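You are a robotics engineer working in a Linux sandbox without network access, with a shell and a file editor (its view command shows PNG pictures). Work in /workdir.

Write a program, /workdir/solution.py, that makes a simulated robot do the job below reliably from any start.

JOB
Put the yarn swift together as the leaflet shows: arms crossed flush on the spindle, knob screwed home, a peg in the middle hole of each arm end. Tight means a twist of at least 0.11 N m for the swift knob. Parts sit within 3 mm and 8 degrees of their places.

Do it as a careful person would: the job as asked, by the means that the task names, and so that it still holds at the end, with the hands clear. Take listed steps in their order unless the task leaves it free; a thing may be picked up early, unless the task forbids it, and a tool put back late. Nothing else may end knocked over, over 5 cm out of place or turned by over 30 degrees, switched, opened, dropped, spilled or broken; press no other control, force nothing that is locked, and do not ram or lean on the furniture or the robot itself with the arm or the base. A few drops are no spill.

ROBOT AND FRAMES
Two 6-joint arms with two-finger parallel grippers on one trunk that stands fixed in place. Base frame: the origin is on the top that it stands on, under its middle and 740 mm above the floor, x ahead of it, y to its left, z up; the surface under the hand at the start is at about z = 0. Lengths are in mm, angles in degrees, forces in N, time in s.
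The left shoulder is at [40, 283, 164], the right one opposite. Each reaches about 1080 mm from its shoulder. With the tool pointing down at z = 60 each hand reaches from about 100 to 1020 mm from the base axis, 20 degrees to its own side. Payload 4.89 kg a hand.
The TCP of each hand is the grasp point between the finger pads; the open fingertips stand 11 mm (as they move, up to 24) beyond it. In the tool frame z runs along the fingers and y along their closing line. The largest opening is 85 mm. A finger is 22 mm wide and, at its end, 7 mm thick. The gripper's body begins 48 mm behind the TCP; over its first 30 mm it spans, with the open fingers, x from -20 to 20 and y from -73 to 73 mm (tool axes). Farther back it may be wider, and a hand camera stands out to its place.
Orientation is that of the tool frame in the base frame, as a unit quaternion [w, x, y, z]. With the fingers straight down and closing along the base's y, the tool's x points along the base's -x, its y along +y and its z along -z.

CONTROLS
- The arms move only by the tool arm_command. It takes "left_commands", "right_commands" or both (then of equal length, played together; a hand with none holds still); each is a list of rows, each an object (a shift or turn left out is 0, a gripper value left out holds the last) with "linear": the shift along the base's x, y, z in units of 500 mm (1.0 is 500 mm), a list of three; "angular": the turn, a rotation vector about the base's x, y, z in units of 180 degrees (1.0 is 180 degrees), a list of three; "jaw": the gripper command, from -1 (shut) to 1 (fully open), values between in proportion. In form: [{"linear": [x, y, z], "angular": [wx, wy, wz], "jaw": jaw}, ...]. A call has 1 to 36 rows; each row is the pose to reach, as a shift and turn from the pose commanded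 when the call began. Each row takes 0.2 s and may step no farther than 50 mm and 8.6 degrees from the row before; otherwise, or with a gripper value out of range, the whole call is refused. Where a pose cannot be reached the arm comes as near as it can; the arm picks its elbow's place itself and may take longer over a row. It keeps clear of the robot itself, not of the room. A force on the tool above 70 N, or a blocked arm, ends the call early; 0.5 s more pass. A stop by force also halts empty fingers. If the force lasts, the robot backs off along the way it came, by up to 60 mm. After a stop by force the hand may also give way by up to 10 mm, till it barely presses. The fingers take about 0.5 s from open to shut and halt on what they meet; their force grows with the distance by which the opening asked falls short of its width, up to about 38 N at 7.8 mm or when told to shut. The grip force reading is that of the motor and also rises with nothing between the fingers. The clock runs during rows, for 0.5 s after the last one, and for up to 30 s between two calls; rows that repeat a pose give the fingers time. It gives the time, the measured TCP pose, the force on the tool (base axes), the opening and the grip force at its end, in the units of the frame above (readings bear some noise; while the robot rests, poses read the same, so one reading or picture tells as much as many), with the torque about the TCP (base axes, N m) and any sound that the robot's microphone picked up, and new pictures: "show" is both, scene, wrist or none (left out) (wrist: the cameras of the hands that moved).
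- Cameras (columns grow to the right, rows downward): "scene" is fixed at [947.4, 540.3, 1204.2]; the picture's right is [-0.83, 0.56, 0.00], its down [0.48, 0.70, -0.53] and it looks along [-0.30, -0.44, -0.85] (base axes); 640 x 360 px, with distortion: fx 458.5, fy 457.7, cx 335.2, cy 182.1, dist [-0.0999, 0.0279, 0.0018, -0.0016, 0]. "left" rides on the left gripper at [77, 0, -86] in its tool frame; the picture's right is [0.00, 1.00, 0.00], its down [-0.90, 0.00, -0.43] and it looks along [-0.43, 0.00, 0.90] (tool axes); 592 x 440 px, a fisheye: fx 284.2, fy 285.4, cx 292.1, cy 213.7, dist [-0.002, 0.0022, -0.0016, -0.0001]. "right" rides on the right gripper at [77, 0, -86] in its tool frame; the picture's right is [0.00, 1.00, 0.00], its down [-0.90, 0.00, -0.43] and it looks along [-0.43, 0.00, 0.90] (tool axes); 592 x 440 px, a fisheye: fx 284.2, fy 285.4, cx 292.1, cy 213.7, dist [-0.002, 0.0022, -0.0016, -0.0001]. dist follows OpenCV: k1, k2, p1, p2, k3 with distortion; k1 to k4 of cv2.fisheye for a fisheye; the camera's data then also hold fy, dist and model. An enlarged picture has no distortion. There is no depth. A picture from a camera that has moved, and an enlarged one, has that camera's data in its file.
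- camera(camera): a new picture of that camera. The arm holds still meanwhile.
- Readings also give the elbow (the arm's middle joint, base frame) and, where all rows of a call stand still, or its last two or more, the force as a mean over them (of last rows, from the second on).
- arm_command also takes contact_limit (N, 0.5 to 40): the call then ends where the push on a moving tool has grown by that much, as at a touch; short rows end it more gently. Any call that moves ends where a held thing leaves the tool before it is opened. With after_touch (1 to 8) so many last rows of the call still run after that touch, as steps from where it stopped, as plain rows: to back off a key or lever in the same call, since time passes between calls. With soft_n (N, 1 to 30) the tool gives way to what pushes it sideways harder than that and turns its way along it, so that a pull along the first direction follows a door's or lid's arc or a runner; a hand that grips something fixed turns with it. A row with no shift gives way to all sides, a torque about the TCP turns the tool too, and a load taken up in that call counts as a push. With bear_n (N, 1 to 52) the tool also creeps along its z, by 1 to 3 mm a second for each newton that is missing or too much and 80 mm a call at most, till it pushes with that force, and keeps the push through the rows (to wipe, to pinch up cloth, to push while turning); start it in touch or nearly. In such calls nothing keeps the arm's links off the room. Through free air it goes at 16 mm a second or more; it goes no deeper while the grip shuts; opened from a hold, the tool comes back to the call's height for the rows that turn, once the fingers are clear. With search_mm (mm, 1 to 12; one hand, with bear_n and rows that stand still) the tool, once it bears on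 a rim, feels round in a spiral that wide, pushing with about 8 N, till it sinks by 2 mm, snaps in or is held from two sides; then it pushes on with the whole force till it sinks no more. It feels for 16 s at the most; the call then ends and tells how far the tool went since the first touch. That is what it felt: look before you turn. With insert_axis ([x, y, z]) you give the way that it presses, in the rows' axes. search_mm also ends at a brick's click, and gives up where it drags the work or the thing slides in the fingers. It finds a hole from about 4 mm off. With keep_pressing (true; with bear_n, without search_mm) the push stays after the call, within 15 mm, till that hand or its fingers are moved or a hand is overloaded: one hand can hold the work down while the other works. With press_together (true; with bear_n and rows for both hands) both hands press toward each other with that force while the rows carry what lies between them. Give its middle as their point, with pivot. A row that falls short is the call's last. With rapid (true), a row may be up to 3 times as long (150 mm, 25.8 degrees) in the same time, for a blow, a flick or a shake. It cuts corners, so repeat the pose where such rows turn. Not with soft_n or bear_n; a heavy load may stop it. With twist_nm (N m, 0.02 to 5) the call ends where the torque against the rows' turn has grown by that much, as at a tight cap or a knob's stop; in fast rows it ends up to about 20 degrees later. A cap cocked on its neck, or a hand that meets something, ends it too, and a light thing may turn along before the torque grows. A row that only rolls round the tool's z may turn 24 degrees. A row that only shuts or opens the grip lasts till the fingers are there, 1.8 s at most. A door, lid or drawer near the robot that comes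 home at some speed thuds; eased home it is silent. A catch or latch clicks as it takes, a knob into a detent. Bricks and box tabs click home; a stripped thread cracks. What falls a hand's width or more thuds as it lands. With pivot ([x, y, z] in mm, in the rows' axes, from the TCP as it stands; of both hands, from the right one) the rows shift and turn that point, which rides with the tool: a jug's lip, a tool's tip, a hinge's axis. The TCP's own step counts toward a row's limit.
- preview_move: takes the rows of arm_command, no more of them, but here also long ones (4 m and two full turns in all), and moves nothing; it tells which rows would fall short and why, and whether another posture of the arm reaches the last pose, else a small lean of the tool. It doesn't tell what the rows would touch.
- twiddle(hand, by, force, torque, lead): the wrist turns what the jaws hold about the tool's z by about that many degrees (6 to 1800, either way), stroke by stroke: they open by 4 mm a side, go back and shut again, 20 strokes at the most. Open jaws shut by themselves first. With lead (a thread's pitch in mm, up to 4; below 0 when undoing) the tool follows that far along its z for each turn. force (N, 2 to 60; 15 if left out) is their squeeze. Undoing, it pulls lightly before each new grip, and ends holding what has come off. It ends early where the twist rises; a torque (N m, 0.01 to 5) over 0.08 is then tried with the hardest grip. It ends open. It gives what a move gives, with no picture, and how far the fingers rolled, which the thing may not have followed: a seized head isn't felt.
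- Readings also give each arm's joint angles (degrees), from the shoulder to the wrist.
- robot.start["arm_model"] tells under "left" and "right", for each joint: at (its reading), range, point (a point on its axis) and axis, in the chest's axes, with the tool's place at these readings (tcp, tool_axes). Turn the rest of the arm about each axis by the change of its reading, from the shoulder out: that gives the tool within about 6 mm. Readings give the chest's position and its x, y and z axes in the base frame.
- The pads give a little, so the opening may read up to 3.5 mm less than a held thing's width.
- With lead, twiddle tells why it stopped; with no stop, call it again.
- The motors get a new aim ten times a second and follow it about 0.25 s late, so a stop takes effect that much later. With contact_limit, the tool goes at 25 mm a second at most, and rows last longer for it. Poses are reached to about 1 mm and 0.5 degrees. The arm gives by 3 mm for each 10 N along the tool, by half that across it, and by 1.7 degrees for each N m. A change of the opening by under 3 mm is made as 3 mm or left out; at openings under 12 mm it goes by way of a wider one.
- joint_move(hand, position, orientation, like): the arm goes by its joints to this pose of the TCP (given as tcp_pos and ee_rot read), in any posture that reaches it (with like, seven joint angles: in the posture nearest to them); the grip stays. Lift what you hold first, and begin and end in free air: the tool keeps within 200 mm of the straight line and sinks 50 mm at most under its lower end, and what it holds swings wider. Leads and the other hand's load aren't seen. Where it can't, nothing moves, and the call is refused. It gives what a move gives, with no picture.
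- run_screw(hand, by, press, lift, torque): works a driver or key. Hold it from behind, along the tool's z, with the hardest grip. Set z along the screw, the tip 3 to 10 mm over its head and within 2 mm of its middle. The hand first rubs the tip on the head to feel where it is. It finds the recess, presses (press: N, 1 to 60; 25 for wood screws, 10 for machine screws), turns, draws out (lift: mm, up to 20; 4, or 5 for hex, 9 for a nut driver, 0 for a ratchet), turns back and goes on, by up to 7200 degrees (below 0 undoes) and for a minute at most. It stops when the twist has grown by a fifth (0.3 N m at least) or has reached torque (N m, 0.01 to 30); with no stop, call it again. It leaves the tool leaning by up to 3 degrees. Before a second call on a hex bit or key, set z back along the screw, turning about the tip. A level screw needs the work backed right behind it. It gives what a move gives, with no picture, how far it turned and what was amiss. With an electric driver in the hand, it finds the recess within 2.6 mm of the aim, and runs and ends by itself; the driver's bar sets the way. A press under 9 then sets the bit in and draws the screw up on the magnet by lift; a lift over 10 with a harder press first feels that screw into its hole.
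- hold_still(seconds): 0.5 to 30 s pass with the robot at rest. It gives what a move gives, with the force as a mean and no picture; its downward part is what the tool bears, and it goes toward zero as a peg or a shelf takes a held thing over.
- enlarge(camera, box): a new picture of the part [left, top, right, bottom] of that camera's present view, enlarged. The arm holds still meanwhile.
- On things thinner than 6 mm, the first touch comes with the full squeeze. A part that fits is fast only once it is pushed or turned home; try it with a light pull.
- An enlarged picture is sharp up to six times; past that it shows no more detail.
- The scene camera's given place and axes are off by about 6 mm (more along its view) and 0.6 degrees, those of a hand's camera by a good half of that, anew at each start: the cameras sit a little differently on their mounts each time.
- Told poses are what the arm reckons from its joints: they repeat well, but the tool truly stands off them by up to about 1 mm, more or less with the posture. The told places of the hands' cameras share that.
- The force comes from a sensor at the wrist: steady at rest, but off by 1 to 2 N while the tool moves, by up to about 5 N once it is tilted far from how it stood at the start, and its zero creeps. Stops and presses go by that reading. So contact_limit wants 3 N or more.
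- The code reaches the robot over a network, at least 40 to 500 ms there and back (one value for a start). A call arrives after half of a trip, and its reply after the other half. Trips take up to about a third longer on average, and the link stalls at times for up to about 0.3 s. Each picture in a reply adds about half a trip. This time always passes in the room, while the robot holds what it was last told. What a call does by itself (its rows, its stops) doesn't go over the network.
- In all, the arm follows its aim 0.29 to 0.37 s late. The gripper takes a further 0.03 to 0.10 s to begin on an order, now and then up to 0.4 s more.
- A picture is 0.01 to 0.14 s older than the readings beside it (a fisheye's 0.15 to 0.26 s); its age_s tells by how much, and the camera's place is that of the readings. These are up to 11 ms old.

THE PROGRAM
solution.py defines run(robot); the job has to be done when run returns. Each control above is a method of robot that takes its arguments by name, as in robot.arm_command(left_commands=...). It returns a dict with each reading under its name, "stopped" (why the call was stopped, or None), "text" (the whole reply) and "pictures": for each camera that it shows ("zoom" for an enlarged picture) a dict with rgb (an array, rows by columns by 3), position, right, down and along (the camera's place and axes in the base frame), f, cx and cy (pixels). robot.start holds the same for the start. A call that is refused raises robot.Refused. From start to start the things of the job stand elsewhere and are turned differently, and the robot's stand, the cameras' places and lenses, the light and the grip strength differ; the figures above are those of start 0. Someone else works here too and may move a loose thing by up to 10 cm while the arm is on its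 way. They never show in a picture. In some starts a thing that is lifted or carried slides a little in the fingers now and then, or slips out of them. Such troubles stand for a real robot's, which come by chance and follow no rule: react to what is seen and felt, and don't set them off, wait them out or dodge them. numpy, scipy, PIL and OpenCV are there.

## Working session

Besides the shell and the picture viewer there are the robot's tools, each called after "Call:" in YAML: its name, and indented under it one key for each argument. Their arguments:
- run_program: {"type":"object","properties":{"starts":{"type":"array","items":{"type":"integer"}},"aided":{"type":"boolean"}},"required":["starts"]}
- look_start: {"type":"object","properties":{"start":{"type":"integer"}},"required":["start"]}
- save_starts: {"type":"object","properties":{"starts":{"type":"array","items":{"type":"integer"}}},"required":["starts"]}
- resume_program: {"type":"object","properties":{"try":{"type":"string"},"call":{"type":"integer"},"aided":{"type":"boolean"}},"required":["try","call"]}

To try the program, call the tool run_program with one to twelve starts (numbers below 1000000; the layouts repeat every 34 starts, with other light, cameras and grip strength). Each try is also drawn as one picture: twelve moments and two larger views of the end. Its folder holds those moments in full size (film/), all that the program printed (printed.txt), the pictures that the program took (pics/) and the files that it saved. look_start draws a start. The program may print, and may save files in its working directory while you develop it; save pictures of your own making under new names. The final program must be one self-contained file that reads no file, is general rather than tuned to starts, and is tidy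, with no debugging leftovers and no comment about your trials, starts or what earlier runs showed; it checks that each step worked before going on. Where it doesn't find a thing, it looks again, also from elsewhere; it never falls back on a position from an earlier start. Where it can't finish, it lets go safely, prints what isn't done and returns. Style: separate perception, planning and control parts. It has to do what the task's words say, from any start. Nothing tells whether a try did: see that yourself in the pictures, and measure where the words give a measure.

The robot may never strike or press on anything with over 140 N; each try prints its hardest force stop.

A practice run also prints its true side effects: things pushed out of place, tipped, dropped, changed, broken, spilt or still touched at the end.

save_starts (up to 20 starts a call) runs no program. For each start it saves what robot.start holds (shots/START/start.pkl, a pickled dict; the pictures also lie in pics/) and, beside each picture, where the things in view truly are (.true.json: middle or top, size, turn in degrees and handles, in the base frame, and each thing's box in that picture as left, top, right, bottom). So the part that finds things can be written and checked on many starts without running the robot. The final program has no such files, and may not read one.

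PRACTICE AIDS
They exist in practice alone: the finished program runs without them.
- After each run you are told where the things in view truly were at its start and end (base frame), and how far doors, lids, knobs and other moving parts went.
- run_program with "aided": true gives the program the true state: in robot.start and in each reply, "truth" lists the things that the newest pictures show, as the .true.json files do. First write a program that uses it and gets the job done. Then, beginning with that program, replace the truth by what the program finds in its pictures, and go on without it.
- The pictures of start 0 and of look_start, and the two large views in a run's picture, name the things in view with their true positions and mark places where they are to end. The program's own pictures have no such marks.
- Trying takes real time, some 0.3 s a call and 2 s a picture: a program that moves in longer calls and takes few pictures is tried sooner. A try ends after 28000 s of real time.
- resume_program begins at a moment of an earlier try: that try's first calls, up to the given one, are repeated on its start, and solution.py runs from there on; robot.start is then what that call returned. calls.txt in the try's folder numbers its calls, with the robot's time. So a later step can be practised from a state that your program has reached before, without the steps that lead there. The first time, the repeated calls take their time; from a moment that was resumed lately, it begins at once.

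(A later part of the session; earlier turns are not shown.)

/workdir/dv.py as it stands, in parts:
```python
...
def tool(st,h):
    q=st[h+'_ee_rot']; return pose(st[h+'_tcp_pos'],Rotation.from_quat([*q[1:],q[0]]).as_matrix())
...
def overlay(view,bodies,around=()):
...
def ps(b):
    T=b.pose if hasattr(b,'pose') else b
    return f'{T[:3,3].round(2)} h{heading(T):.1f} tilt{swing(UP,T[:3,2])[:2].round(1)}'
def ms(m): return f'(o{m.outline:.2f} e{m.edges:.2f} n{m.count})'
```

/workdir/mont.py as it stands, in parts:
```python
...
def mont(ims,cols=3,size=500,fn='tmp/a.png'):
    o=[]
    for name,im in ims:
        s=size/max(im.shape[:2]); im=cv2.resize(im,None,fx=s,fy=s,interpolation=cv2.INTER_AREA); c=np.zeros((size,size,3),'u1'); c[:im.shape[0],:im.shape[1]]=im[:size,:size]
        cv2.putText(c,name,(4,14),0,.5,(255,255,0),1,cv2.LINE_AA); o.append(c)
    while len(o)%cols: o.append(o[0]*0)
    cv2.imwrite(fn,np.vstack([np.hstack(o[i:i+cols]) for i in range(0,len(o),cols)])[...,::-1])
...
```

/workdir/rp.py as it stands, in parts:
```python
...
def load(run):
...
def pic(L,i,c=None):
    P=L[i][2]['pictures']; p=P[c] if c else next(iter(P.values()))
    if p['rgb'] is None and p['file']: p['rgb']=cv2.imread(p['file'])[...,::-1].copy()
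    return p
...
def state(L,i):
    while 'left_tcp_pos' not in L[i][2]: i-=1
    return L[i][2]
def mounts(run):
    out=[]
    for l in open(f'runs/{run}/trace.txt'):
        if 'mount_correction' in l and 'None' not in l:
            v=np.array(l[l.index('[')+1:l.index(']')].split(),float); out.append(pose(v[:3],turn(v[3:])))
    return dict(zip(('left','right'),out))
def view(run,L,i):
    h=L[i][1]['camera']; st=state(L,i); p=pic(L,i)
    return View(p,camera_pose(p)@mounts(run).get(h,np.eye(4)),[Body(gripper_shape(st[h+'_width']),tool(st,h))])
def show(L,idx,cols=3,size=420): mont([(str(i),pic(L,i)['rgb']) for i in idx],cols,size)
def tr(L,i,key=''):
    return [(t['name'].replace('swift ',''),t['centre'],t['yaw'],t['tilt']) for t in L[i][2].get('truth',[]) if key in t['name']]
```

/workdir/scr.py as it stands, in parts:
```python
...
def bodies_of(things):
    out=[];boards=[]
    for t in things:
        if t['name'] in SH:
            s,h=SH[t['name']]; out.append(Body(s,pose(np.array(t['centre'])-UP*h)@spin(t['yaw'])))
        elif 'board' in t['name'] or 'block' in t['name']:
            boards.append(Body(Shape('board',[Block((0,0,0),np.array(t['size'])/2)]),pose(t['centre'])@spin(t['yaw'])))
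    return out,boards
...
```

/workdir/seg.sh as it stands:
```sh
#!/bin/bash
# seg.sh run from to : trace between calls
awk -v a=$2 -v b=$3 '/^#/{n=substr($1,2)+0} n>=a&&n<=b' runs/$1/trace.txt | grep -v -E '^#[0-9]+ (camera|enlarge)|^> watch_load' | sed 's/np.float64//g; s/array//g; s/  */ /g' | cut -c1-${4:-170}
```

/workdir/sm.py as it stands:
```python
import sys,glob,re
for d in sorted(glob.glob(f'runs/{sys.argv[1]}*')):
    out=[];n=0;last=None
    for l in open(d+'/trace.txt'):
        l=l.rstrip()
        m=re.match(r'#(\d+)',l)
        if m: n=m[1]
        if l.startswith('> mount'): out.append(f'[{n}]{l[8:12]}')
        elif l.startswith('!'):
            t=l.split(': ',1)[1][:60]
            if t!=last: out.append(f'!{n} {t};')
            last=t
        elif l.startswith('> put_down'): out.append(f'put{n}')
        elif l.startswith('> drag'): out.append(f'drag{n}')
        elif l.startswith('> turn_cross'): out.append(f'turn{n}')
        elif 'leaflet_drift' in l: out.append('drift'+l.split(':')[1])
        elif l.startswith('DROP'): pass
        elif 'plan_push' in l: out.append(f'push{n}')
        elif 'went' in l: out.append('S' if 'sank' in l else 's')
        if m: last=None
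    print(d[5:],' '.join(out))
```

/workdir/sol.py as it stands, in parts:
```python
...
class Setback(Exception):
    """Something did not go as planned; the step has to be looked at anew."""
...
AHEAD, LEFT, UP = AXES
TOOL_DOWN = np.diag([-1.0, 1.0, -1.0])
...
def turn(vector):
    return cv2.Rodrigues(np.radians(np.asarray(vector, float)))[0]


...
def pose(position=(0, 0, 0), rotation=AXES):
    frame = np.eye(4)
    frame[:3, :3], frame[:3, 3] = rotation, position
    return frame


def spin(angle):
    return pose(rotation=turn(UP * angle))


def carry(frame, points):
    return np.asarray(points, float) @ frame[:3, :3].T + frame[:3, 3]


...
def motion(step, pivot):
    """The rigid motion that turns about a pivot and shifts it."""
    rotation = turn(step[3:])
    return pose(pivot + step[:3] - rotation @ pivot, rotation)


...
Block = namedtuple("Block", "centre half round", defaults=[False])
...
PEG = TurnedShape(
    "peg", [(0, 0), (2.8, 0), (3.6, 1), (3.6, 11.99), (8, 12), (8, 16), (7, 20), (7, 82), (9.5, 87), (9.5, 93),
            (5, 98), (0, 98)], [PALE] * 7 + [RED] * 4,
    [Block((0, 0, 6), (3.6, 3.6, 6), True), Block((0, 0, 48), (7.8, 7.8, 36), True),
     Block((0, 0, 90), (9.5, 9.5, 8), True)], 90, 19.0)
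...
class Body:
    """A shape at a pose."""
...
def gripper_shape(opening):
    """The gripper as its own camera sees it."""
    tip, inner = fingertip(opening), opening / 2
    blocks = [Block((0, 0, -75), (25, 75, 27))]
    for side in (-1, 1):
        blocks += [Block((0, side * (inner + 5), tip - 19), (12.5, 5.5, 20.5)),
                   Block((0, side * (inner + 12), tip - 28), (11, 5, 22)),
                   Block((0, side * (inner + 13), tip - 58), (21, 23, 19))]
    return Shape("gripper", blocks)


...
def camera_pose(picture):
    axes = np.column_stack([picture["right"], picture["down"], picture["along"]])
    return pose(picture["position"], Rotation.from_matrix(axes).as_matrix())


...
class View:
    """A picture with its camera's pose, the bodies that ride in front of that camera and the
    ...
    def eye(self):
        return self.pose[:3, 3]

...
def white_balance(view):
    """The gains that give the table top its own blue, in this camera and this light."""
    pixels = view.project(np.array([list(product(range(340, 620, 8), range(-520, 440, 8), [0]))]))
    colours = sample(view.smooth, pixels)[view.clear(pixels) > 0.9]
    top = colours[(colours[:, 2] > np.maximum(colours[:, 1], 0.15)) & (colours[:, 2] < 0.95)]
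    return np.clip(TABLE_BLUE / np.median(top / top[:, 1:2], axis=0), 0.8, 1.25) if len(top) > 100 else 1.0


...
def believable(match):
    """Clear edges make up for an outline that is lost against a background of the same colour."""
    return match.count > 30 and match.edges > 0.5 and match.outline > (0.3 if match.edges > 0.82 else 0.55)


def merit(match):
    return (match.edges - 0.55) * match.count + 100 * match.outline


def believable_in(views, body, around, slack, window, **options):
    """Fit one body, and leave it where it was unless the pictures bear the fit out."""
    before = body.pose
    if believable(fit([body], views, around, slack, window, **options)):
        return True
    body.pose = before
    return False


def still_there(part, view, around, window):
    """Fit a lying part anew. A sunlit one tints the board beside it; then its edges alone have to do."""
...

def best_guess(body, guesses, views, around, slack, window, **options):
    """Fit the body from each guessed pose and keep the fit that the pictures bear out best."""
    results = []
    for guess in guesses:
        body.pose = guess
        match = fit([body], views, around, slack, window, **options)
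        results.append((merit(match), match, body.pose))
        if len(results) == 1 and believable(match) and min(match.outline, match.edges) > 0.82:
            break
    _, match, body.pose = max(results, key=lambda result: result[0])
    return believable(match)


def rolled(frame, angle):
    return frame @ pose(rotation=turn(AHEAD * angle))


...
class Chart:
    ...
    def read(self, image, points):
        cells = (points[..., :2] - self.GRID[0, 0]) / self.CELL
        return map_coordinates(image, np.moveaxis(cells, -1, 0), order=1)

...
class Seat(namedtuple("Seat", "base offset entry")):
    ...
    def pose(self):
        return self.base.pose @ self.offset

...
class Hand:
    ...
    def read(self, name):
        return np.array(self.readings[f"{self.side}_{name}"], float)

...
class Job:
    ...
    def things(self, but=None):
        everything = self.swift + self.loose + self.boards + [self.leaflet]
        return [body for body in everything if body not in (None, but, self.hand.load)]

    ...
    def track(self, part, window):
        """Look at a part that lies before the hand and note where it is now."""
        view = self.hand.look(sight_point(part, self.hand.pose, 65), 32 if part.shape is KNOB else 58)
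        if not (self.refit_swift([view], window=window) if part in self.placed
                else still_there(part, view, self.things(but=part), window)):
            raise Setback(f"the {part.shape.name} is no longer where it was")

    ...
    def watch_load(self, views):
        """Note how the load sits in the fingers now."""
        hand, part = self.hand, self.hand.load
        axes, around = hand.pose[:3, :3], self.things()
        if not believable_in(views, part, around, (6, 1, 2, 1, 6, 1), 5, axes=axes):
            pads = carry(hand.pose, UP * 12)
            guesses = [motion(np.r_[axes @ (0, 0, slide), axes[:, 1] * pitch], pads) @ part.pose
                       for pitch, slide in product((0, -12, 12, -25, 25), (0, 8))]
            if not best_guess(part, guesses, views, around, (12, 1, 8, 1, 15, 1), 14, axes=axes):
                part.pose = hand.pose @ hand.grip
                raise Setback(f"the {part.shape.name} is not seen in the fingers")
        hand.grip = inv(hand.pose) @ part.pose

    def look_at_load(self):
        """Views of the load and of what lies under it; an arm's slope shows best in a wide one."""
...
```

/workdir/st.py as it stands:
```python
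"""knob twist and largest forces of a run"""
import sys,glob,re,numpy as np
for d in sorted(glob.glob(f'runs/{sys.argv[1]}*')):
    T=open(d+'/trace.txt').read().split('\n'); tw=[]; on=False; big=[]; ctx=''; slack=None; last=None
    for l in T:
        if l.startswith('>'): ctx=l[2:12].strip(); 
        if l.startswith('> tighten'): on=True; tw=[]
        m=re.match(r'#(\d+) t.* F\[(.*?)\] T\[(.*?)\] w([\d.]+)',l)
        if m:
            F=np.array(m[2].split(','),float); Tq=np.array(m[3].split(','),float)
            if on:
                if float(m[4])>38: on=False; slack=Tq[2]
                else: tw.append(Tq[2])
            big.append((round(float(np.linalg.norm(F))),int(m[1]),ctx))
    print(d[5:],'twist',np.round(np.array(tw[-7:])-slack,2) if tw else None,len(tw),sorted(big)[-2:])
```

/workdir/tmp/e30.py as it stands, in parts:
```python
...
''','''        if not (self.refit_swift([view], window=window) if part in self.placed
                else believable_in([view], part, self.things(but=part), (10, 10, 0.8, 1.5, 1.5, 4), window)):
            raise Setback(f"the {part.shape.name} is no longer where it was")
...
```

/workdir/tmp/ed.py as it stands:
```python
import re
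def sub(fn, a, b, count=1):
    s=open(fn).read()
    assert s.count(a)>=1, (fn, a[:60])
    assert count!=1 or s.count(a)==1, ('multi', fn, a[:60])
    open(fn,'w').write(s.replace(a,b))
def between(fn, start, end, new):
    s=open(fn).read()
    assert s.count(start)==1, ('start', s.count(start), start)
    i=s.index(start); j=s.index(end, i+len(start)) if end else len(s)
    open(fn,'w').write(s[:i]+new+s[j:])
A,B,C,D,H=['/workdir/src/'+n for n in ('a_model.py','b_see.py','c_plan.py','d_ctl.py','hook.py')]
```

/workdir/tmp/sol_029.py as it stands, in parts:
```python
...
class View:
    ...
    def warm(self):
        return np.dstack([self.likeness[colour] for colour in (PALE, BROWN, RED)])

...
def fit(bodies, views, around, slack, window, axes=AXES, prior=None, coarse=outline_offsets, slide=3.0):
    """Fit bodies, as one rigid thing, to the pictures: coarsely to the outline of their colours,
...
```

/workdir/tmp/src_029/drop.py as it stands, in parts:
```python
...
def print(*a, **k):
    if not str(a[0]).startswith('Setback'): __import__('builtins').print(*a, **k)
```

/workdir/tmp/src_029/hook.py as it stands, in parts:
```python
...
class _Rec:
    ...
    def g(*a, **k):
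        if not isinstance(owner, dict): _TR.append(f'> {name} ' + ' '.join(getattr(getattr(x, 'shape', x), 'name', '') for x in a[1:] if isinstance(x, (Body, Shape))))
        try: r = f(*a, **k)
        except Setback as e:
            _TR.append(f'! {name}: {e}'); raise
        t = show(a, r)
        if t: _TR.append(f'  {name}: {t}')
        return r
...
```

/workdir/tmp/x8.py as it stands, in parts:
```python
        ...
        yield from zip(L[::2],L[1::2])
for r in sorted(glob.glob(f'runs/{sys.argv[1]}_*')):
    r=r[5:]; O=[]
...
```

```bash
cd /workdir && python3 sm.py 037_start2008; python3 sm.py 037_start2066; python3 sm.py 037_start2111; python3 st.py 037 2>&1 | tail -13 | cut -c1-200
```

```text
037_start2008 [28]pale [70]dark S [101]knob drift [22.7  6. ] [231]peg [260]peg s !302 the peg does not sit home; [302]peg [333]peg s !376 the peg does not sit home; [376]peg [408]peg !437 the peg does not come to stand over its seat; put437 [445]peg drift [22.3  6. ] turn482 !482 the arms cannot be turned;
037_start2066 [28]pale [60]dark S [91]knob put109 [117]knob put134 [142]knob !155 the knob is no longer where it was; [156]knob drift [0. 0.] [284]peg [313]peg [343]peg [372]peg drift [0. 0.]
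037_start2111 [28]pale [60]dark S [94]knob drift [32.5  6. ] drift [32.5  6. ] push226 drift [-3.9  2. ] [236]peg [269]peg [304]peg [341]peg drift [-0.2  2. ]
037_start1028 twist [0.19 0.15 0.18 0.19 0.33 0.23 0.19] 21 [(8, 245, 'drive'), (8, 278, 'drive')]
037_start1029 twist [0.18 0.19 0.21 0.21 0.2  0.14 0.13] 18 [(10, 202, 'tighten'), (10, 204, 'tighten')]
037_start2003 twist [0.17 0.2  0.22 0.2  0.14 0.09 0.08] 19 [(8, 261, 'drive'), (9, 224, 'tighten')]
037_start2006 twist [0.17 0.16 0.18 0.27 0.22 0.17 0.16] 16 [(7, 281, 'drive'), (7, 310, 'drive')]
037_start2008 twist [0.18 0.19 0.21 0.2  0.19 0.18 0.15] 19 [(8, 473, 'drive'), (10, 403, 'drive')]
037_start2022 twist [0.15 0.19 0.2  0.26 0.19 0.2  0.2 ] 22 [(9, 285, 'drive'), (9, 314, 'drive')]
037_start2027 twist [0.16 0.18 0.37 0.28 0.25 0.21 0.13] 22 [(8, 309, 'drive'), (8, 340, 'drive')]
037_start2066 twist [0.15 0.15 0.14 0.2  0.25 0.16 0.14] 22 [(9, 367, 'drive'), (9, 398, 'drive')]
037_start2071 twist [0.16 0.16 0.16 0.17 0.26 0.16 0.12] 18 [(8, 261, 'drive'), (8, 319, 'drive')]
037_start2111 twist [0.21 0.17 0.17 0.34 0.15 0.09 0.09] 22 [(10, 211, 'tighten'), (10, 212, 'tighten')]
037_start2125 twist [0.18 0.17 0.21 0.37 0.32 0.26 0.23] 28 [(7, 316, 'drive'), (9, 345, 'drive')]
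037_start23 twist [0.16 0.14 0.17 0.24 0.34 0.29 0.23] 24 [(8, 320, 'drive'), (8, 357, 'drive')]
```

```bash
cd /workdir && ./seg.sh 037_start2008 278 303 200; echo ....; ./seg.sh 037_start2008 426 438 150; echo ....; ./seg.sh 037_start2066 146 156 150
```

```text
#278 t628.7 l n18 [581.2, -59.5, 166.9] j6=92.5 F[-0.35, 0.7, -0.09] T[-0.12, -0.04, -0.02] w18.9 g38.5 
 fit: standx5 [459.46 -3.4 -0.03] h65.9 t[ 0. -0.] o0.89 e0.95 n931
> align 
 fit: pegx1 [579.82 -62.73 67.87] h75.7 t[-2.2 1.1] o0.95 e0.74 n170
 watch_load: [ -3.17 0.58 -99.04] h14.9 t[0.4 2.3]
 fit: pale armx1 [459.67 -2.96 41.08] h-24.6 t[-0. -0.] o0.95 e0.83 n194
#281 t632.0 l n3 [581.7, -59.3, 167.0] j6=93.3 F[-0.13, 0.49, -0.61] T[-0.09, 0.02, -0.02] w18.9 g38.1 
#282 t633.8 l n4 [581.6, -59.3, 153.5] j6=92.8 F[-0.12, 0.49, -0.03] T[-0.09, 0.0, -0.01] w18.9 g38.7 
 fit: pegx1 [581.46 -60.41 53.87] h75.2 t[-1. 0.6] o0.92 e0.73 n173
 watch_load: [ -5.08 0.53 -99.5 ] h15.0 t[0.6 3.5]
 fit: pale armx1 [459.54 -3.13 41.08] h-24.6 t[-0. -0.] o0.95 e0.84 n185
#284 t636.0 l n3 [582.1, -60.5, 154.4] j6=93.2 F[-0.19, 0.49, -0.17] T[-0.06, -0.04, -0.01] w18.9 g38.7 
 fit: pegx1 [582.46 -60.65 54.41] h75.2 t[-0.9 0.7] o0.93 e0.75 n175
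 watch_load: [ -6.07 0.63 -99.81] h15.0 t[0.7 4.6]
 fit: pale armx1 [459.83 -2.92 41.07] h-24.6 t[-0. -0.] o0.95 e0.86 n187
#286 t638.2 l n3 [581.2, -59.7, 154.0] j6=94.3 F[0.2, -0.03, -0.07] T[0.03, 0.03, 0.0] w18.9 g39.2 
 fit: pegx1 [582.14 -58.02 53.65] h75.6 t[-0. 0.4] o0.95 e0.74 n175
 watch_load: [ -6.75 0.67 -100.14] h15.0 t[0.7 5.2]
 fit: pale armx1 [459.47 -2.98 41.08] h-24.6 t[-0. -0.] o0.94 e0.83 n192
#288 t640.4 l n3 [580.2, -61.7, 155.9] j6=94.4 F[0.04, 0.64, -0.31] T[-0.09, 0.01, -0.01] w18.9 g39.2 
 fit: pegx1 [581.32 -59.55 55.4 ] h75.6 t[0.2 0.3] o0.93 e0.75 n175
 watch_load: [ -6.27 0.74 -100.33] h15.0 t[0.7 4.9]
 fit: pale armx1 [459.6 -3.02 41.07] h-24.6 t[-0. -0.] o0.95 e0.86 n191
#290 t642.6 l n3 [580.4, -60.1, 155.0] j6=93.8 F[-0.07, 0.81, -0.35] T[-0.14, -0.02, -0.02] w18.9 g38.4 
> drive 
#291 t646.8 l n16 [581.3, -60.8, 143.4] j6=93.9 F[-0.82, 0.78, 7.94] T[0.05, -0.05, 0.01] w18.9 g38.6 
#292 t664.0 l n9 [581.1, -61.3, 139.9] j6=94.6 F[-1.0, 0.06, 7.59] T[0.08, 0.05, 0.02] w18.9 g38.7 ['the left tool went : [0.0, -0.1, -3.3]']
 drive: True miss [1.32 1.31 0.48]
#293 t665.5 l n3 [580.9, -61.3, 140.3] j6=94.7 F[-0.51, 0.15, 4.87] T[-0.02, 0.01, -0.01] w18.9 g38.8 
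#294 t667.1 l n3 [580.9, -61.3, 140.6] j6=94.6 F[-0.38, 0.44, 2.93] T[-0.01, 0.03, -0.01] w18.9 g39.2 
#295 t668.6 l n3 [580.9, -61.2, 140.8] j6=94.6 F[-0.09, 0.35, 1.09] T[-0.08, 0.0, -0.01] w18.9 g39.0 
#296 t670.4 l n3 [580.9, -61.2, 140.8] j6=94.1 F[-0.09, 0.51, 0.43] T[-0.07, -0.01, -0.02] w30.1 g0.1 
#297 t672.4 l n5 [579.5, -63.0, 165.5] j6=94.3 F[-0.59, 0.69, -0.55] T[-0.09, -0.08, -0.04] w30.1 g0.1 
> accept peg
 fit: pale armx1 [464.49 8.15 41.01] h-29.4 t[0. 0.] o0.19 e0.27 n179
 accept: False
#299 t676.5 l n13 [607.6, -114.3, 204.7] j6=34.3 F[-0.37, 0.55, -0.4] T[-0.1, -0.01, -0.01] w30.1 g0.1 
#301 t679.2 l n7 [607.3, -3.9, 205.4] j6=26.9 F[-0.34, 0.57, 0.16] T[0.02, -0.03, -0.02] w30.1 g0.0 
 best: peg [600.62 -39.96 35.18] h77.4 t[18.9 -7.5] o0.30 e0.19 n392
> accept peg
 fit: pale armx1 [456.78 -10.86 41.01] h-22.6 t[-0. -0.] o0.15 e0.21 n235
 accept: False
! mount: the peg does not sit home
> free_hand 
> mount peg
> survey 
#303 t683.9 l n10 [510.0, 59.6, 370.0] j6=25.1 F[-0.7, 0.31, 0.24] T[0.0, -0.03, -0.02] w30.1 g0.0 
....
 fit: pegx1 [504.88 296.52 27.87] h0.0 t[0.1 0.3] o0.96 e0.92 n168
 watch_load: [ -0.32 -0.57 -98.63] h-0.0 t[-0.2 0.3]
#427 t959.6 l n20 [590.3, -35.4, 166.6] j6=-73.7 F[-0.09, 0.4, -0.08] T[-0.13, -0.04, 0.0] w18.9 g38.5 
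 fit: standx7 [458.9 -2.73 -0.03] h65.6 t[-0. 0.] o0.79 e0.92 n973
 fit: pale armx6 [458.95 -2.64 40.97] h-13.1 t[-0. 0.] o0.77 e0.91 n887
 fit: standx1 [458.9 -2.73 -0.03] h65.1 t[-0. 0.] o0.86 e0.90 n88
 fit: standx7 [458.9 -2.71 -0.07] h65.1 t[-0. 0.] o0.79 e0.92 n975
> align 
 fit: pegx1 [590.24 -35.67 67.34] h-103.1 t[-0.1 -0.1] o0.95 e0.94 n169
 watch_load: [ -0.65 -0.53 -99.26] h-0.0 t[-0.2 0.4]
 fit: pale armx1 [459.73 -2.88 41.06] h-13.1 t[ 0. -0.] o0.94 e0.88 n210
#430 t965.2 l n4 [591.5, -32.8, 153.1] j6=-73.9 F[0.32, 0.31, -0.11] T[-0.08, 0.07, 0.01] w18.9 g38.8 
 fit: pegx1 [591.41 -30.86 53.15] h-103.1 t[ 2.2 -0.1] o0.92 e0.85 n169
 watch_load: [ -2.15 -0.55 -99.94] h0.0 t[-0.4 2.3]
 fit: pale armx1 [459.92 -1.89 40.99] h-13.5 t[ 0. -0.] o0.94 e0.84 n174
#432 t967.5 l n3 [591.1, -31.4, 155.5] j6=-75.2 F[-0.3, -0.13, -0.32] T[0.03, -0.06, -0.01] w18.9 g38.7 
 fit: pegx1 [590.38 -35.9 55.27] h-103.6 t[-1.8 0.3] o0.92 e0.94 n167
 watch_load: [ 0.23 -0.59 -100.34] h0.0 t[-0.4 0.7]
 fit: pale armx1 [459.68 -2.95 41.03] h-13.1 t[ 0. -0.] o0.94 e0.86 n197
#434 t969.8 l n3 [592.4, -32.5, 154.4] j6=-74.1 F[-0.31, 0.37, -0.15] T[-0.1, -0.08, 0.0] w18.9 g39.2 
 fit: pegx1 [592.37 -33.15 53.72] h-103.2 t[ 0.3 -0.1] o0.92 e0.92 n169
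 watch_load: [ -0.59 -0.45 -100.68] h0.0 t[-0.3 1. ]
 fit: pale armx1 [460.06 -2.09 41.02] h-13.3 t[ 0. -0.] o0.94 e0.86 n188
#436 t972.1 l n3 [591.1, -31.8, 155.4] j6=-74.0 F[-0.29, 0.19, -0.44] T[-0.04, -0.03, -0.01] w18.9 g38.6 
 fit: pegx1 [591.36 -30.31 54.16] h-103.2 t[ 2.3 -0.5] o0.90 e0.83 n174
 watch_load: [ -2.74 -0.67 -101.21] h0.0 t[-0.4 3.1]
 fit: pale armx1 [459.69 -3.01 41.05] h-13.1 t[ 0. -0.] o0.94 e0.86 n172
! align: the peg does not come to stand over its seat
! insert: the peg does not come to stand over its seat
! mount: the peg does not come to stand over its seat
> free_hand 
> put_down 
 plan_rest: [322.6 310.5 37.6] [([67., 18., -0.]), (-75.0)]
#438 t987.9 l n27 [322.6, 310.8, 53.1] j6=-20.8 F[0.66, 0.3, -3.26] T[0.22, 0.18, 0.11] w18.9 g39.0 
....
 fit: pale armx2 [464.02 20.1 41. ] h-2.7 t[-0. -0.] o0.92 e0.91 n2133
 fit: standx1 [464. 20. 0.] h84.9 t[0. 0.] o0.54 e0.91 n260
 fit: standx3 [466.52 18.46 0.02] h84.8 t[ 0. -0.] o0.94 e0.99 n2391
 survey: stand [467 18 0]; pale arm [467 19 41]; dark arm [467 19 41]; knob [576 497 2]; peg [478 376 5]; peg [403 366 6]; peg [414 287 5]; peg [488 2
#147 t337.6 l n16 [600.9, 442.1, 204.8] j6=-16.5 F[-0.15, -0.11, -0.02] T[0.08, -0.07, 0.0] w43.7 g0.0 
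#149 t340.1 l n7 [600.4, 552.0, 204.2] j6=-27.7 F[-0.27, -0.21, 0.07] T[0.11, -0.02, 0.0] w43.7 g0.0 
 best: knob [579.63 499.73 0.46] h-0.0 t[-0.2 0.3] o0.98 e0.98 n337
 plan_grasp: left [579.8 499.9 31.1] [([-0., 0., 0.]), (30.0)] direct True
> pick knob
#151 t343.9 l n9 [580.3, 499.5, 91.6] j6=6.6 F[-0.35, 0.27, -0.05] T[-0.06, -0.09, 0.02] w49.6 g0.1 
 fit: knobx1 [579.54 499.93 0.31] h-0.0 t[-0.1 0.2] o0.97 e0.97 n168
#153 t345.7 l n3 [580.1, 500.8, 79.3] j6=6.3 F[-0.15, -0.42, 0.18] T[0.07, -0.03, 0.02] w49.6 g0.0 
#154 t349.0 l n12 [579.7, 499.2, 33.7] j6=6.2 F[-0.5, -0.14, 0.77] T[0.01, -0.08, 0.02] w49.6 g0.0 
 fit: knobx1 [579.56 500.15 0.19] h0.0 t[-0.3 0.1] o0.00 e0.03 n168
 fit: knobx1 [580.02 500.14 0.36] h-0.0 t[0.1 0.7] o0.00 e0.02 n169
! pick: the knob is no longer where it was
! mount: the knob is no longer where it was
> free_hand 
#156 t351.9 l n8 [579.5, 499.9, 78.8] j6=6.2 F[-0.3, -0.42, -0.38] T[0.04, -0.03, -0.01] w49.6 g0.1 
> mount knob
> survey 
```

```bash
cd /workdir && python3 - <<'E'
s=open('rp.py').read()
s=s.replace("""    return View(p,camera_pose(p)@mounts(run).get(h,np.eye(4)),[Body(gripper_shape(st[h+'_width']),tool(st,h))])""","""    p0=pic(L,0,h); g=white_balance(View(p0,camera_pose(p0),[Body(gripper_shape(85),tool(L[0][2],h))]))
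    return View(p,camera_pose(p)@mounts(run).get(h,np.eye(4)),[Body(gripper_shape(st[h+'_width']),tool(st,h))],g)""")
open('rp.py','w').write(s)
from rp import *
L=load('037_start2008'); L2=load('037_start2066')
for i in (280,283,285,287,289,298,429,431,433,435,437):
    st=state(L,i); T=tool(st,'left'); print(i,ps(T@pose(rotation=TOOL_DOWN)),[t for t in tr(L,i,'peg') if t[1][0]>570 and t[1][1]<100],tr(L,i,'pale'))
for i in (152,155,158): print(i,tr(L2,i,'knob'))
mont([(str(i),pic(L,i)['rgb']) for i in (289,298,431,433)]+[(str(i),pic(L2,i)['rgb']) for i in (152,155)],3,480)
E
```

```text
280 [581.2 -59.5 166.9] h60.8 tilt[-0.4 -0.4] [('peg', [581.0, -60.0, 117.0], 167.0, 0)] [('pale arm', [459.0, -3.0, 41.0], 156.0, 0)]
283 [581.6 -59.3 153.5] h60.3 tilt[ 1.7 -1.6] [('peg', [583.0, -58.0, 103.0], 166.0, 2)] [('pale arm', [459.0, -3.0, 41.0], 156.0, 0)]
285 [582.1 -60.5 154.4] h60.3 tilt[ 2.8 -2.2] [('peg', [584.0, -58.0, 105.0], 166.0, 3)] [('pale arm', [459.0, -3.0, 41.0], 156.0, 0)]
287 [581.2 -59.7 154. ] h60.7 tilt[ 4.1 -2.8] [('peg', [583.0, -57.0, 104.0], 167.0, 5)] [('pale arm', [459.0, -3.0, 41.0], 156.0, 0)]
289 [580.2 -61.7 155.9] h60.7 tilt[ 4.1 -2.8] [('peg', [582.0, -58.0, 106.0], 167.0, 5)] [('pale arm', [459.0, -3.0, 41.0], 156.0, 0)]
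298 [579.5 -63.  165.5] h60.6 tilt[ 3.8 -3.5] [] [('pale arm', [459.0, -3.0, 41.0], 161.0, 0)]
429 [590.3 -35.4 166.6] h-103.1 tilt[-0.6 -0.2] [('peg', [591.0, -35.0, 117.0], -12.0, 0)] [('pale arm', [459.0, -3.0, 41.0], 167.0, 0)]
431 [591.5 -32.8 153.1] h-103.1 tilt[-0.2  0. ] [('peg', [592.0, -33.0, 104.0], -12.0, 0)] [('pale arm', [459.0, -3.0, 41.0], 167.0, 0)]
433 [591.1 -31.4 155.5] h-103.7 tilt[-2.5  0.1] [('peg', [591.0, -34.0, 106.0], -12.0, 2)] [('pale arm', [459.0, -3.0, 41.0], 167.0, 0)]
435 [592.4 -32.5 154.4] h-103.2 tilt[-0.8 -0.2] [('peg', [593.0, -33.0, 105.0], -12.0, 1)] [('pale arm', [459.0, -3.0, 41.0], 167.0, 0)]
437 [591.1 -31.8 155.4] h-103.2 tilt[-0.8 -0.2] [('peg', [591.0, -32.0, 106.0], -12.0, 1)] [('pale arm', [459.0, -3.0, 41.0], 167.0, 0)]
152 [('knob', [580.0, 499.0, 12.0], 44.0, 0)]
155 [('knob', [586.0, 586.0, 12.0], 44.0, 0)]
158 [('knob', [586.0, 586.0, 12.0], 44.0, 0)]
```

View /workdir/tmp/a.png

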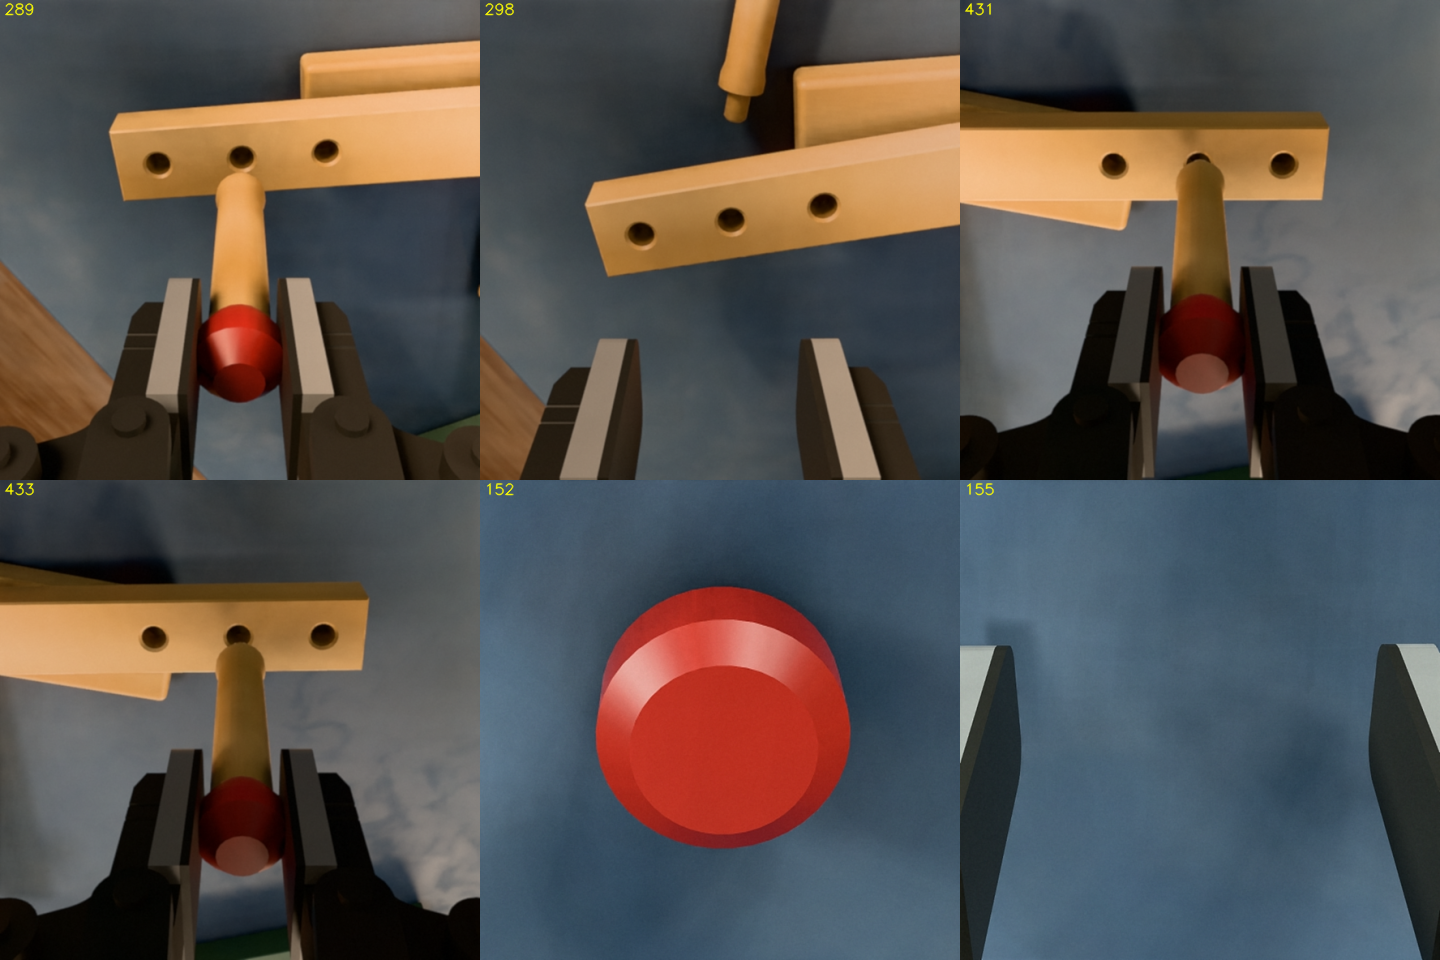

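```bash
cd /workdir && ./seg.sh 037_start2008 274 279 120 | grep -E "watch|fit"; cat > tmp/x9.py <<'E'
import sys; sys.path[:0]=['/workdir','/workdir/tmp']
from rp import *
import sol_029 as O
r='037_start2008'; L=load(r); ims=[]
for i in (280,283,431,437):
    v=view(r,L,i); T=tool(state(L,i),'left')
    for M in (O,S):
        vv=v if M is S else O.View(v.picture,v.pose,v.riders)
        b=M.Body(M.PEG,T@pose(rotation=TOOL_DOWN)@pose((-.3,-.55 if i>400 else .55,-98.6))); out=[]
        fs=M.fit_step
        def f(*a):
            fs(*a); g=pose(rotation=TOOL_DOWN)@inv(T)@b.pose; out.append(f'{g[0,3]:.1f},{g[2,3]:.1f}')
        M.fit_step=f; m=M.fit([b],[vv],[],(6,1,2,1,6,1),5,axes=T[:3,:3]); M.fit_step=fs
        print(i,M.__name__,' '.join(out),ms(m))
    if i in (283,431): ims+=[(str(i),overlay(v,[b])[130:520,100:490]),('l',(v.warm[130:520,100:490,[2,0,1]]*255).astype('u1'))]
mont(ims,4,400)
E
python3 tmp/x9.py
```

```text
 fit: pegx1 [506.7 217.2 28.15] h-0.0 t[0.5 0.1] o0.96 e0.93 n169
 watch_load: [ -0.44 0.5 -98.75] h14.9 t[0.4 0.2]
 fit: standx5 [459.46 -3.4 -0.03] h65.9 t[ 0. -0.] o0.89 e0.95 n931
280 sol_029 -1.8,-98.5 -2.5,-98.4 -2.7,-98.3 -3.0,-97.8 -2.2,-98.8 -2.1,-98.7 -2.1,-98.7 -2.1,-98.7 (o0.74 e0.87 n169)
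280 sol -0.9,-98.4 -1.0,-98.1 -1.1,-97.6 -1.3,-97.0 -0.7,-98.2 -0.7,-98.2 -0.7,-98.2 -0.7,-98.2 (o0.80 e0.91 n168)
283 sol_029 -2.1,-98.6 -2.7,-98.6 -2.9,-98.4 -3.0,-98.0 -2.4,-99.0 -2.3,-98.8 -2.2,-98.8 -2.3,-98.8 (o0.75 e0.88 n170)
283 sol -1.3,-98.4 -1.3,-98.2 -1.2,-97.8 -1.5,-97.3 -0.8,-98.4 -0.9,-98.4 -0.9,-98.4 -0.9,-98.3 (o0.80 e0.93 n168)
431 sol_029 -0.7,-98.5 -0.8,-98.6 -0.9,-98.4 -1.1,-98.0 -0.1,-99.5 -0.2,-99.3 -0.2,-99.2 -0.2,-99.2 (o0.64 e0.93 n167)
431 sol -0.5,-98.5 -0.8,-98.6 -0.9,-98.5 -0.9,-98.4 -0.1,-99.5 -0.2,-99.3 -0.2,-99.3 -0.2,-99.2 (o0.66 e0.92 n167)
437 sol_029 -0.9,-98.6 -1.0,-98.6 -1.1,-98.5 -1.2,-98.2 -0.2,-99.7 -0.2,-99.4 -0.2,-99.3 -0.2,-99.3 (o0.69 e0.93 n169)
437 sol -0.8,-98.6 -0.9,-98.6 -1.0,-98.6 -1.0,-98.5 -0.2,-99.7 -0.2,-99.4 -0.2,-99.3 -0.2,-99.3 (o0.70 e0.92 n168)
```

View /workdir/tmp/a.png

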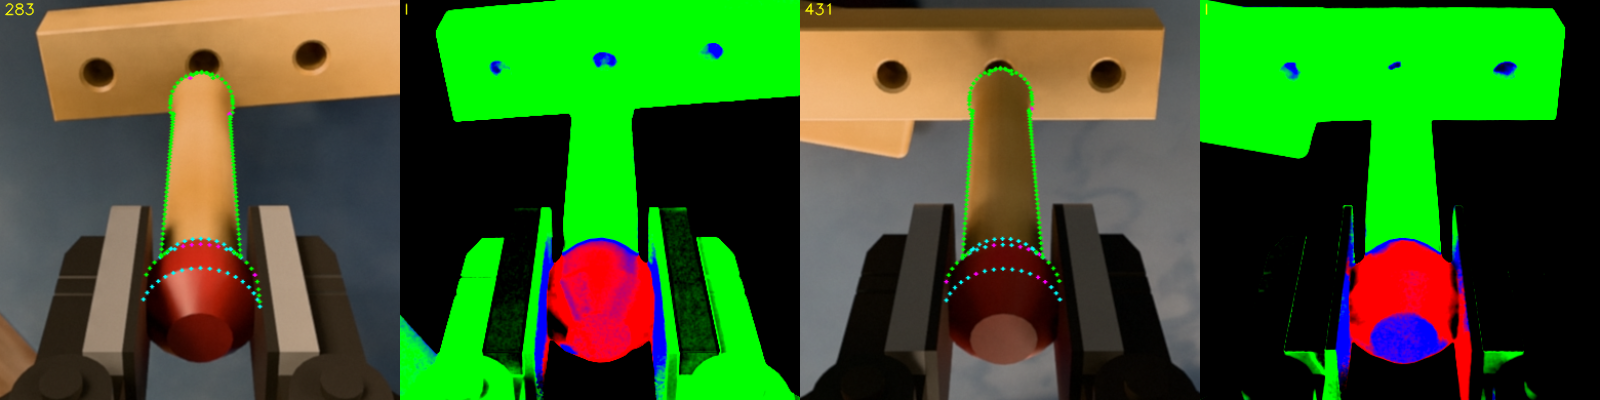

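```bash
cd /workdir && cat > pegreg.py <<'E'
"""chain the in-hand peg fits over recorded pictures; print the drift of the tip from the first estimate"""
from rp import *
import re
from multiprocessing import Pool
from scr import bodies_of
def one(r):
    L=load(r); seqs=[]; n=0; things={}
    for l in open(f'runs/{r}/trace.txt'):
        m=re.match(r'#(\d+)',l)
        if m: n=int(m[1])
        if l.startswith('> pick peg'): seqs.append([])
        if l.startswith('  watch_load') and seqs and 'fit: peg' in last: seqs[-1].append((n,[float(x) for x in re.findall(r'-?\d+\.?\d*',l)]))
        last=l
    out=[]
    for s in seqs:
        if len(s)<2: continue
        x=s[0][1]; g=pose(rotation=TOOL_DOWN)@pose(x[:3],turn((x[4],x[5],0)))@spin(x[3]); G=[]
        for n,_ in s:
            h=L[n][1]['camera']; T=tool(state(L,n),h); v=view(r,L,n)
            b,bo=bodies_of([t for t in L[n][2]['truth'] if not ('peg'==t['name'][-3:] and norm(np.subtract(t['centre'],T[:3,3]))<60)])
            p=Body(PEG,T@g)
            if KICK and G: p.pose=motion(np.r_[0,0,0,T[:3,1]*KICK*(-1)**n],carry(T,UP*8))@p.pose
            believable_in([v],p,b+bo,(6,1,2,1,6,1),5,axes=T[:3,:3]); g=inv(T)@p.pose; G.append(g[:3,3])
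        G=np.array(G)-G[0]; out.append((np.abs(G[:,0]).max(),np.abs(G[:,2]).max(),r,s[0][0]))
    return out
KICK=float(sys.argv[2]) if len(sys.argv)>2 else 0
with Pool(2) as P: R=sum(P.map(one,[d[5:] for d in sorted(glob.glob(f'runs/{sys.argv[1]}_*'))]),[])
X=np.array([r[:2] for r in R]); print(len(R),'x',np.percentile(X[:,0],[50,75,90,100]),'z',np.percentile(X[:,1],[50,90,100]),[f'{r[2][9:]}#{r[3]}:{r[0]:.1f}' for r in sorted(R)[-5:]])
E
python3 pegreg.py 037; python3 pegreg.py 037 2; cd tmp; cat > e5.py <<'E'
from ed import *
sub(A,'''Block((0, side * (inner + 13), tip - 58), (21, 23, 19))''','''Block((0, side * (inner * 5 / 6 + 20), tip - 58), (21, inner / 6 + 16, 19))''')
E
python3 e5.py; cd ..; python3 pegreg.py 037; python3 pegreg.py 037 2; cd tmp; cat > e6.py <<'E'
from ed import *
between(B,'''def believable_in(''','''def best_guess(''','''def keep_best(body, fits):
    """Put the body at the best of these matches and poses; true if the pictures bear it out."""
    match, body.pose = max(fits, key=lambda found: merit(found[0]))
    return believable(match)


def believable_in(views, body, around, slack, window, **options):
    """Fit one body anew, and leave it where it was unless the pictures bear the fit out. Its outline
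    can mislead before a background of its own colour, so it is sought by its edges alone as well."""
    before, fits = body.pose, []
    for coarse, reach in ((outline_offsets, window), (edge_offsets, 3.0), (edge_offsets, 0.0)):
        body.pose = before
        fits.append((fit([body], views, around, slack, reach, coarse=coarse, **options), body.pose))
    if keep_best(body, fits):
        return True
    body.pose = before
    return False


''')
between(B,'''    results = []
    for guess in guesses:''','''

def rolled''','''    fits = []
    for guess in guesses:
        body.pose = guess
        match = fit([body], views, around, slack, window, **options)
        fits.append((match, body.pose))
        if len(fits) == 1 and believable(match) and min(match.outline, match.edges) > 0.82:
            break
    return keep_best(body, fits)
''')
sub(D,'''else still_there(part, view, self.things(but=part), window)):''','''else believable_in([view], part, self.things(but=part), (10, 10, 0.8, 1.5, 1.5, 4), window)):''')
E
python3 e6.py; cd ..; python3 pegreg.py 037; python3 pegreg.py 037 2; python3 pegreg.py 037 5
```

```text
51 x [0.44 0.75 2.03 6.24] z [0.36 1.48 2.72] ['2006#267:2.1', '2008#426:2.4', '2027#267:2.9', '2008#352:5.3', '2008#277:6.2']
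51 x [0.55 1.37 3.64 5.1 ] z [0.45 2.15 3.69] ['1029#273:3.7', '2027#267:3.9', '2125#307:4.1', '2022#307:4.3', '2008#277:5.1']
51 x [0.43 0.71 1.81 6.42] z [0.38 1.47 2.97] ['2027#267:2.1', '2003#312:2.5', '2125#307:3.9', '2008#277:6.3', '2008#352:6.4']
51 x [0.61 1.49 3.25 5.03] z [0.4  1.46 2.96] ['1029#273:3.7', '2027#267:3.9', '2022#307:4.3', '2125#307:4.4', '2008#277:5.0']
51 x [0.35 0.58 0.71 1.59] z [0.31 1.44 2.95] ['23#343:0.7', '2008#248:0.7', '2008#319:0.9', '2027#331:0.9', '1029#302:1.6']
51 x [0.61 1.47 3.1  4.23] z [0.37 1.23 2.96] ['2071#341:3.3', '1029#273:3.7', '2006#267:3.8', '2125#307:3.9', '2022#307:4.2']
51 x [ 6.11 12.76 18.48 28.52] z [ 0.7   5.2  12.36] ['23#309:22.1', '2022#239:25.5', '2027#298:25.6', '2006#267:28.2', '23#343:28.5']
```

```bash
cd /workdir/tmp; cat > e7.py <<'E'
from ed import *
between(D,'''        axes, around = hand.pose[:3, :3], self.things()
        if not believable_in(views, part''','''        hand.grip = inv(hand.pose) @ part.pose

    def look_at_load''','''        if not fit_load(part, hand.pose, views, self.things()):
            part.pose = hand.pose @ hand.grip
            raise Setback(f"the {part.shape.name} is not seen in the fingers")
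''')
sub(B,'''def rolled(frame''','''def fit_load(part, tool, views, around):
    """Find how a part sits between the pads, on which it can only slide and swivel."""
    axes, pads, slack = tool[:3, :3], carry(tool, UP * 10), (6, 1, 2, 1, 6, 1)

    def slipped(pitches, slides):
        return [motion(np.r_[axes[:, 2] * slide, axes[:, 1] * pitch], pads) @ part.pose
                for pitch, slide in product(sorted(pitches, key=abs), slides)]

    found = (believable_in(views, part, around, slack, 5, axes=axes) or best_guess(
        part, slipped(range(-24, 25, 12), (0, 8)), views, around, (12, 1, 8, 1, 15, 1), 14, axes=axes))
    if found and part.shape is PEG:
        best_guess(part, slipped(range(-9, 10), [0]), views, around, slack, 0, enough=1.0, axes=axes)
    return found


def rolled(frame''')
sub(B,'''def best_guess(body, guesses, views, around, slack, window, **options):
    """Fit the body from each guessed pose and keep the fit that the pictures bear out best."""''','''def best_guess(body, guesses, views, around, slack, window, enough=0.82, **options):
    """Fit the body from each guessed pose, unless the first agrees well enough, and keep the fit
    that the pictures bear out best."""''')
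sub(B,'''min(match.outline, match.edges) > 0.82:''','''min(match.outline, match.edges) > enough:''')
sub('/workdir/pegreg.py','''believable_in([v],p,b+bo,(6,1,2,1,6,1),5,axes=T[:3,:3])''','''fit_load(p,T,[v],b+bo)''')
E
python3 e7.py; cd ..; time python3 pegreg.py 037; python3 pegreg.py 037 2; python3 pegreg.py 037 5
```

```text
51 x [0.44 0.69 0.96 1.69] z [0.33 1.39 2.71] ['23#343:1.0', '2008#352:1.0', '2027#238:1.1', '2022#239:1.3', '1029#302:1.7']
51 x [0.39 0.6  1.02 1.66] z [0.35 1.27 2.72] ['2003#283:1.1', '2008#426:1.2', '2022#272:1.4', '2022#239:1.4', '1029#302:1.7']
51 x [0.43 0.67 1.03 5.64] z [ 0.31  1.2  10.94] ['2008#426:1.1', '2022#272:1.4', '2008#277:1.5', '1029#302:1.6', '2008#319:5.6']
real	2m23.030s
user	4m13.071s
sys	0m2.842s
```

```bash
cd /workdir; sed -i 's/enough=1.0/enough=0.9/' src/b_see.py; python3 pegreg.py 037; python3 pegreg.py 037 2; python3 pegreg.py 037 1.2
```

```text
51 x [0.38 0.61 0.79 1.69] z [0.33 1.45 2.68] ['23#343:0.9', '2008#319:1.0', '2008#352:1.0', '2022#272:1.4', '1029#302:1.7']
51 x [0.42 0.64 0.92 1.66] z [0.34 1.36 2.89] ['2003#283:1.0', '23#343:1.0', '2111#327:1.3', '2022#272:1.4', '1029#302:1.7']
51 x [0.41 0.61 0.77 1.66] z [0.36 1.33 2.93] ['2008#248:0.8', '23#343:0.9', '2008#319:1.0', '2022#272:1.4', '1029#302:1.7']
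```

```bash
cd /workdir; grep -n -A12 "^def sweeps_clear" src/c_plan.py; grep -n -A32 "^def free_seats" src/c_plan.py; ./seg.sh 037_start2008 480 484 400 | tail -8; python3 - <<'E'
from rp import *
L=load('037_start2008')
for i in (480,482): print(tr(L,i,'leaf'),tr(L,i,'arm'))
show(L,(480,482),2,592)
E
```

```text
392:def sweeps_clear(stand, arms, angle, obstacles):
393-    """Whether the arms can be turned about the spindle by this angle without touching anything."""
394-    cloud = np.vstack([arm.cloud for arm in arms])
395-    swept = [carry(motion(np.r_[0, 0, 0, UP * part], stand.position), cloud) for part in np.linspace(0, angle, 16)[1:]]
396-    return clearance(np.vstack(swept), obstacles) > 3
397-
398-
399-def free_seats(shape, stand, placed):
400-    """The seats that the next part of this shape may take, each with a cost."""
401-    if shape is PALE_ARM:
402-        entry = SPINDLE_TOP - ARM_SEAT + 9
403-        return [(4 * abs(wrapped(angle, 90)), Seat(stand, pose(UP * ARM_SEAT) @ spin(angle), entry))
404-                for angle in range(0, 360, 15)]
399:def free_seats(shape, stand, placed):
400-    """The seats that the next part of this shape may take, each with a cost."""
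401-    if shape is PALE_ARM:
402-        entry = SPINDLE_TOP - ARM_SEAT + 9
403-        return [(4 * abs(wrapped(angle, 90)), Seat(stand, pose(UP * ARM_SEAT) @ spin(angle), entry))
404-                for angle in range(0, 360, 15)]
405-    if shape is DARK_ARM:
406-        return [(0.0, Seat(placed[0], spin(angle), SPINDLE_TOP - ARM_SEAT)) for angle in (-90, 90)]
407-    if shape is KNOB:
408-        return [(0.0, Seat(stand, pose(UP * KNOB_START), SPINDLE_TOP - KNOB_START))]
409-    seats = [Seat(arm, pose((side * HOLE_PLACES[1], 0, 9 - PIN_LENGTH)), PIN_LENGTH)
410-             for arm in placed[:2] for side in (-1, 1)]
411-    return [(0.0, seat) for seat in seats if all(seat.miss(body)[0] > 20 for body in placed)]
412-
413-
414-def plan_mount(hand, seats, obstacles):
415-    """The seat for the load, turned so that the hand stands well at it."""
416-    part, options = hand.load, []
417-    loose = [body for body in obstacles if body.shape not in (STAND, *ARMS) and body.shape.name != "board"]
418-    for cost, seat in seats:
419-        if part.shape in ARMS:
420-            cross = np.vstack([carry(seat.pose @ spin(angle), part.shape.cloud) for angle in (0, 90)])
421-            options.append((cost + 30 * shortfall(clearance(cross, loose), 6), seat))
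422-            continue
423-        for angle in range(0, 360, 10):
424-            turned = seat._replace(offset=seat.offset @ spin(angle))
425-            facing = (turned.pose @ inv(hand.grip))[:3, 0]
426-            awkward = 25 * abs(np.dot(facing, seat.base.pose[:3, 0])) - 0.15 * norm(seat.pose[:3, 3] - part.position)
427-            options.append((cost + 100 + awkward * (part.shape is PEG), turned))
428-
429-    def further_cost(seat):
430-        tool = seat.pose @ inv(hand.grip)
431-        cost = posture_cost(hand, tool, obstacles)
 survey: stand [458 -4 0]; pale arm [458 -4 41]; dark arm [458 -4 41]; knob [458 -4 51]; peg [ 427 -136 38]; peg [327 27 38]; peg [489 127 38]; peg [589 -35 38]; board [504 254 0]; board [ 484 -319 0]; leaflet [296 -36 0]
> straighten_leaflet 
 leaflet_drift: [22.3 6. ]
> turn_cross 
! turn_cross: the arms cannot be turned
! review: the arms cannot be turned
> free_hand 
#483 t1092.6 l n12 [330.3, 245.0, 649.3] j6=8.3 F[-0.47, -0.44, -0.47] T[0.08, 0.07, -0.02] w24.8 g0.0 
[('leaflet', [199.0, -34.0, 133.0], 90.0, 0)] [('pale arm', [459.0, -3.0, 41.0], 167.0, 0), ('dark arm', [459.0, -3.0, 41.0], -103.0, 0)]
[] [('pale arm', [459.0, -3.0, 41.0], 167.0, 0), ('dark arm', [459.0, -3.0, 41.0], -103.0, 0)]
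```

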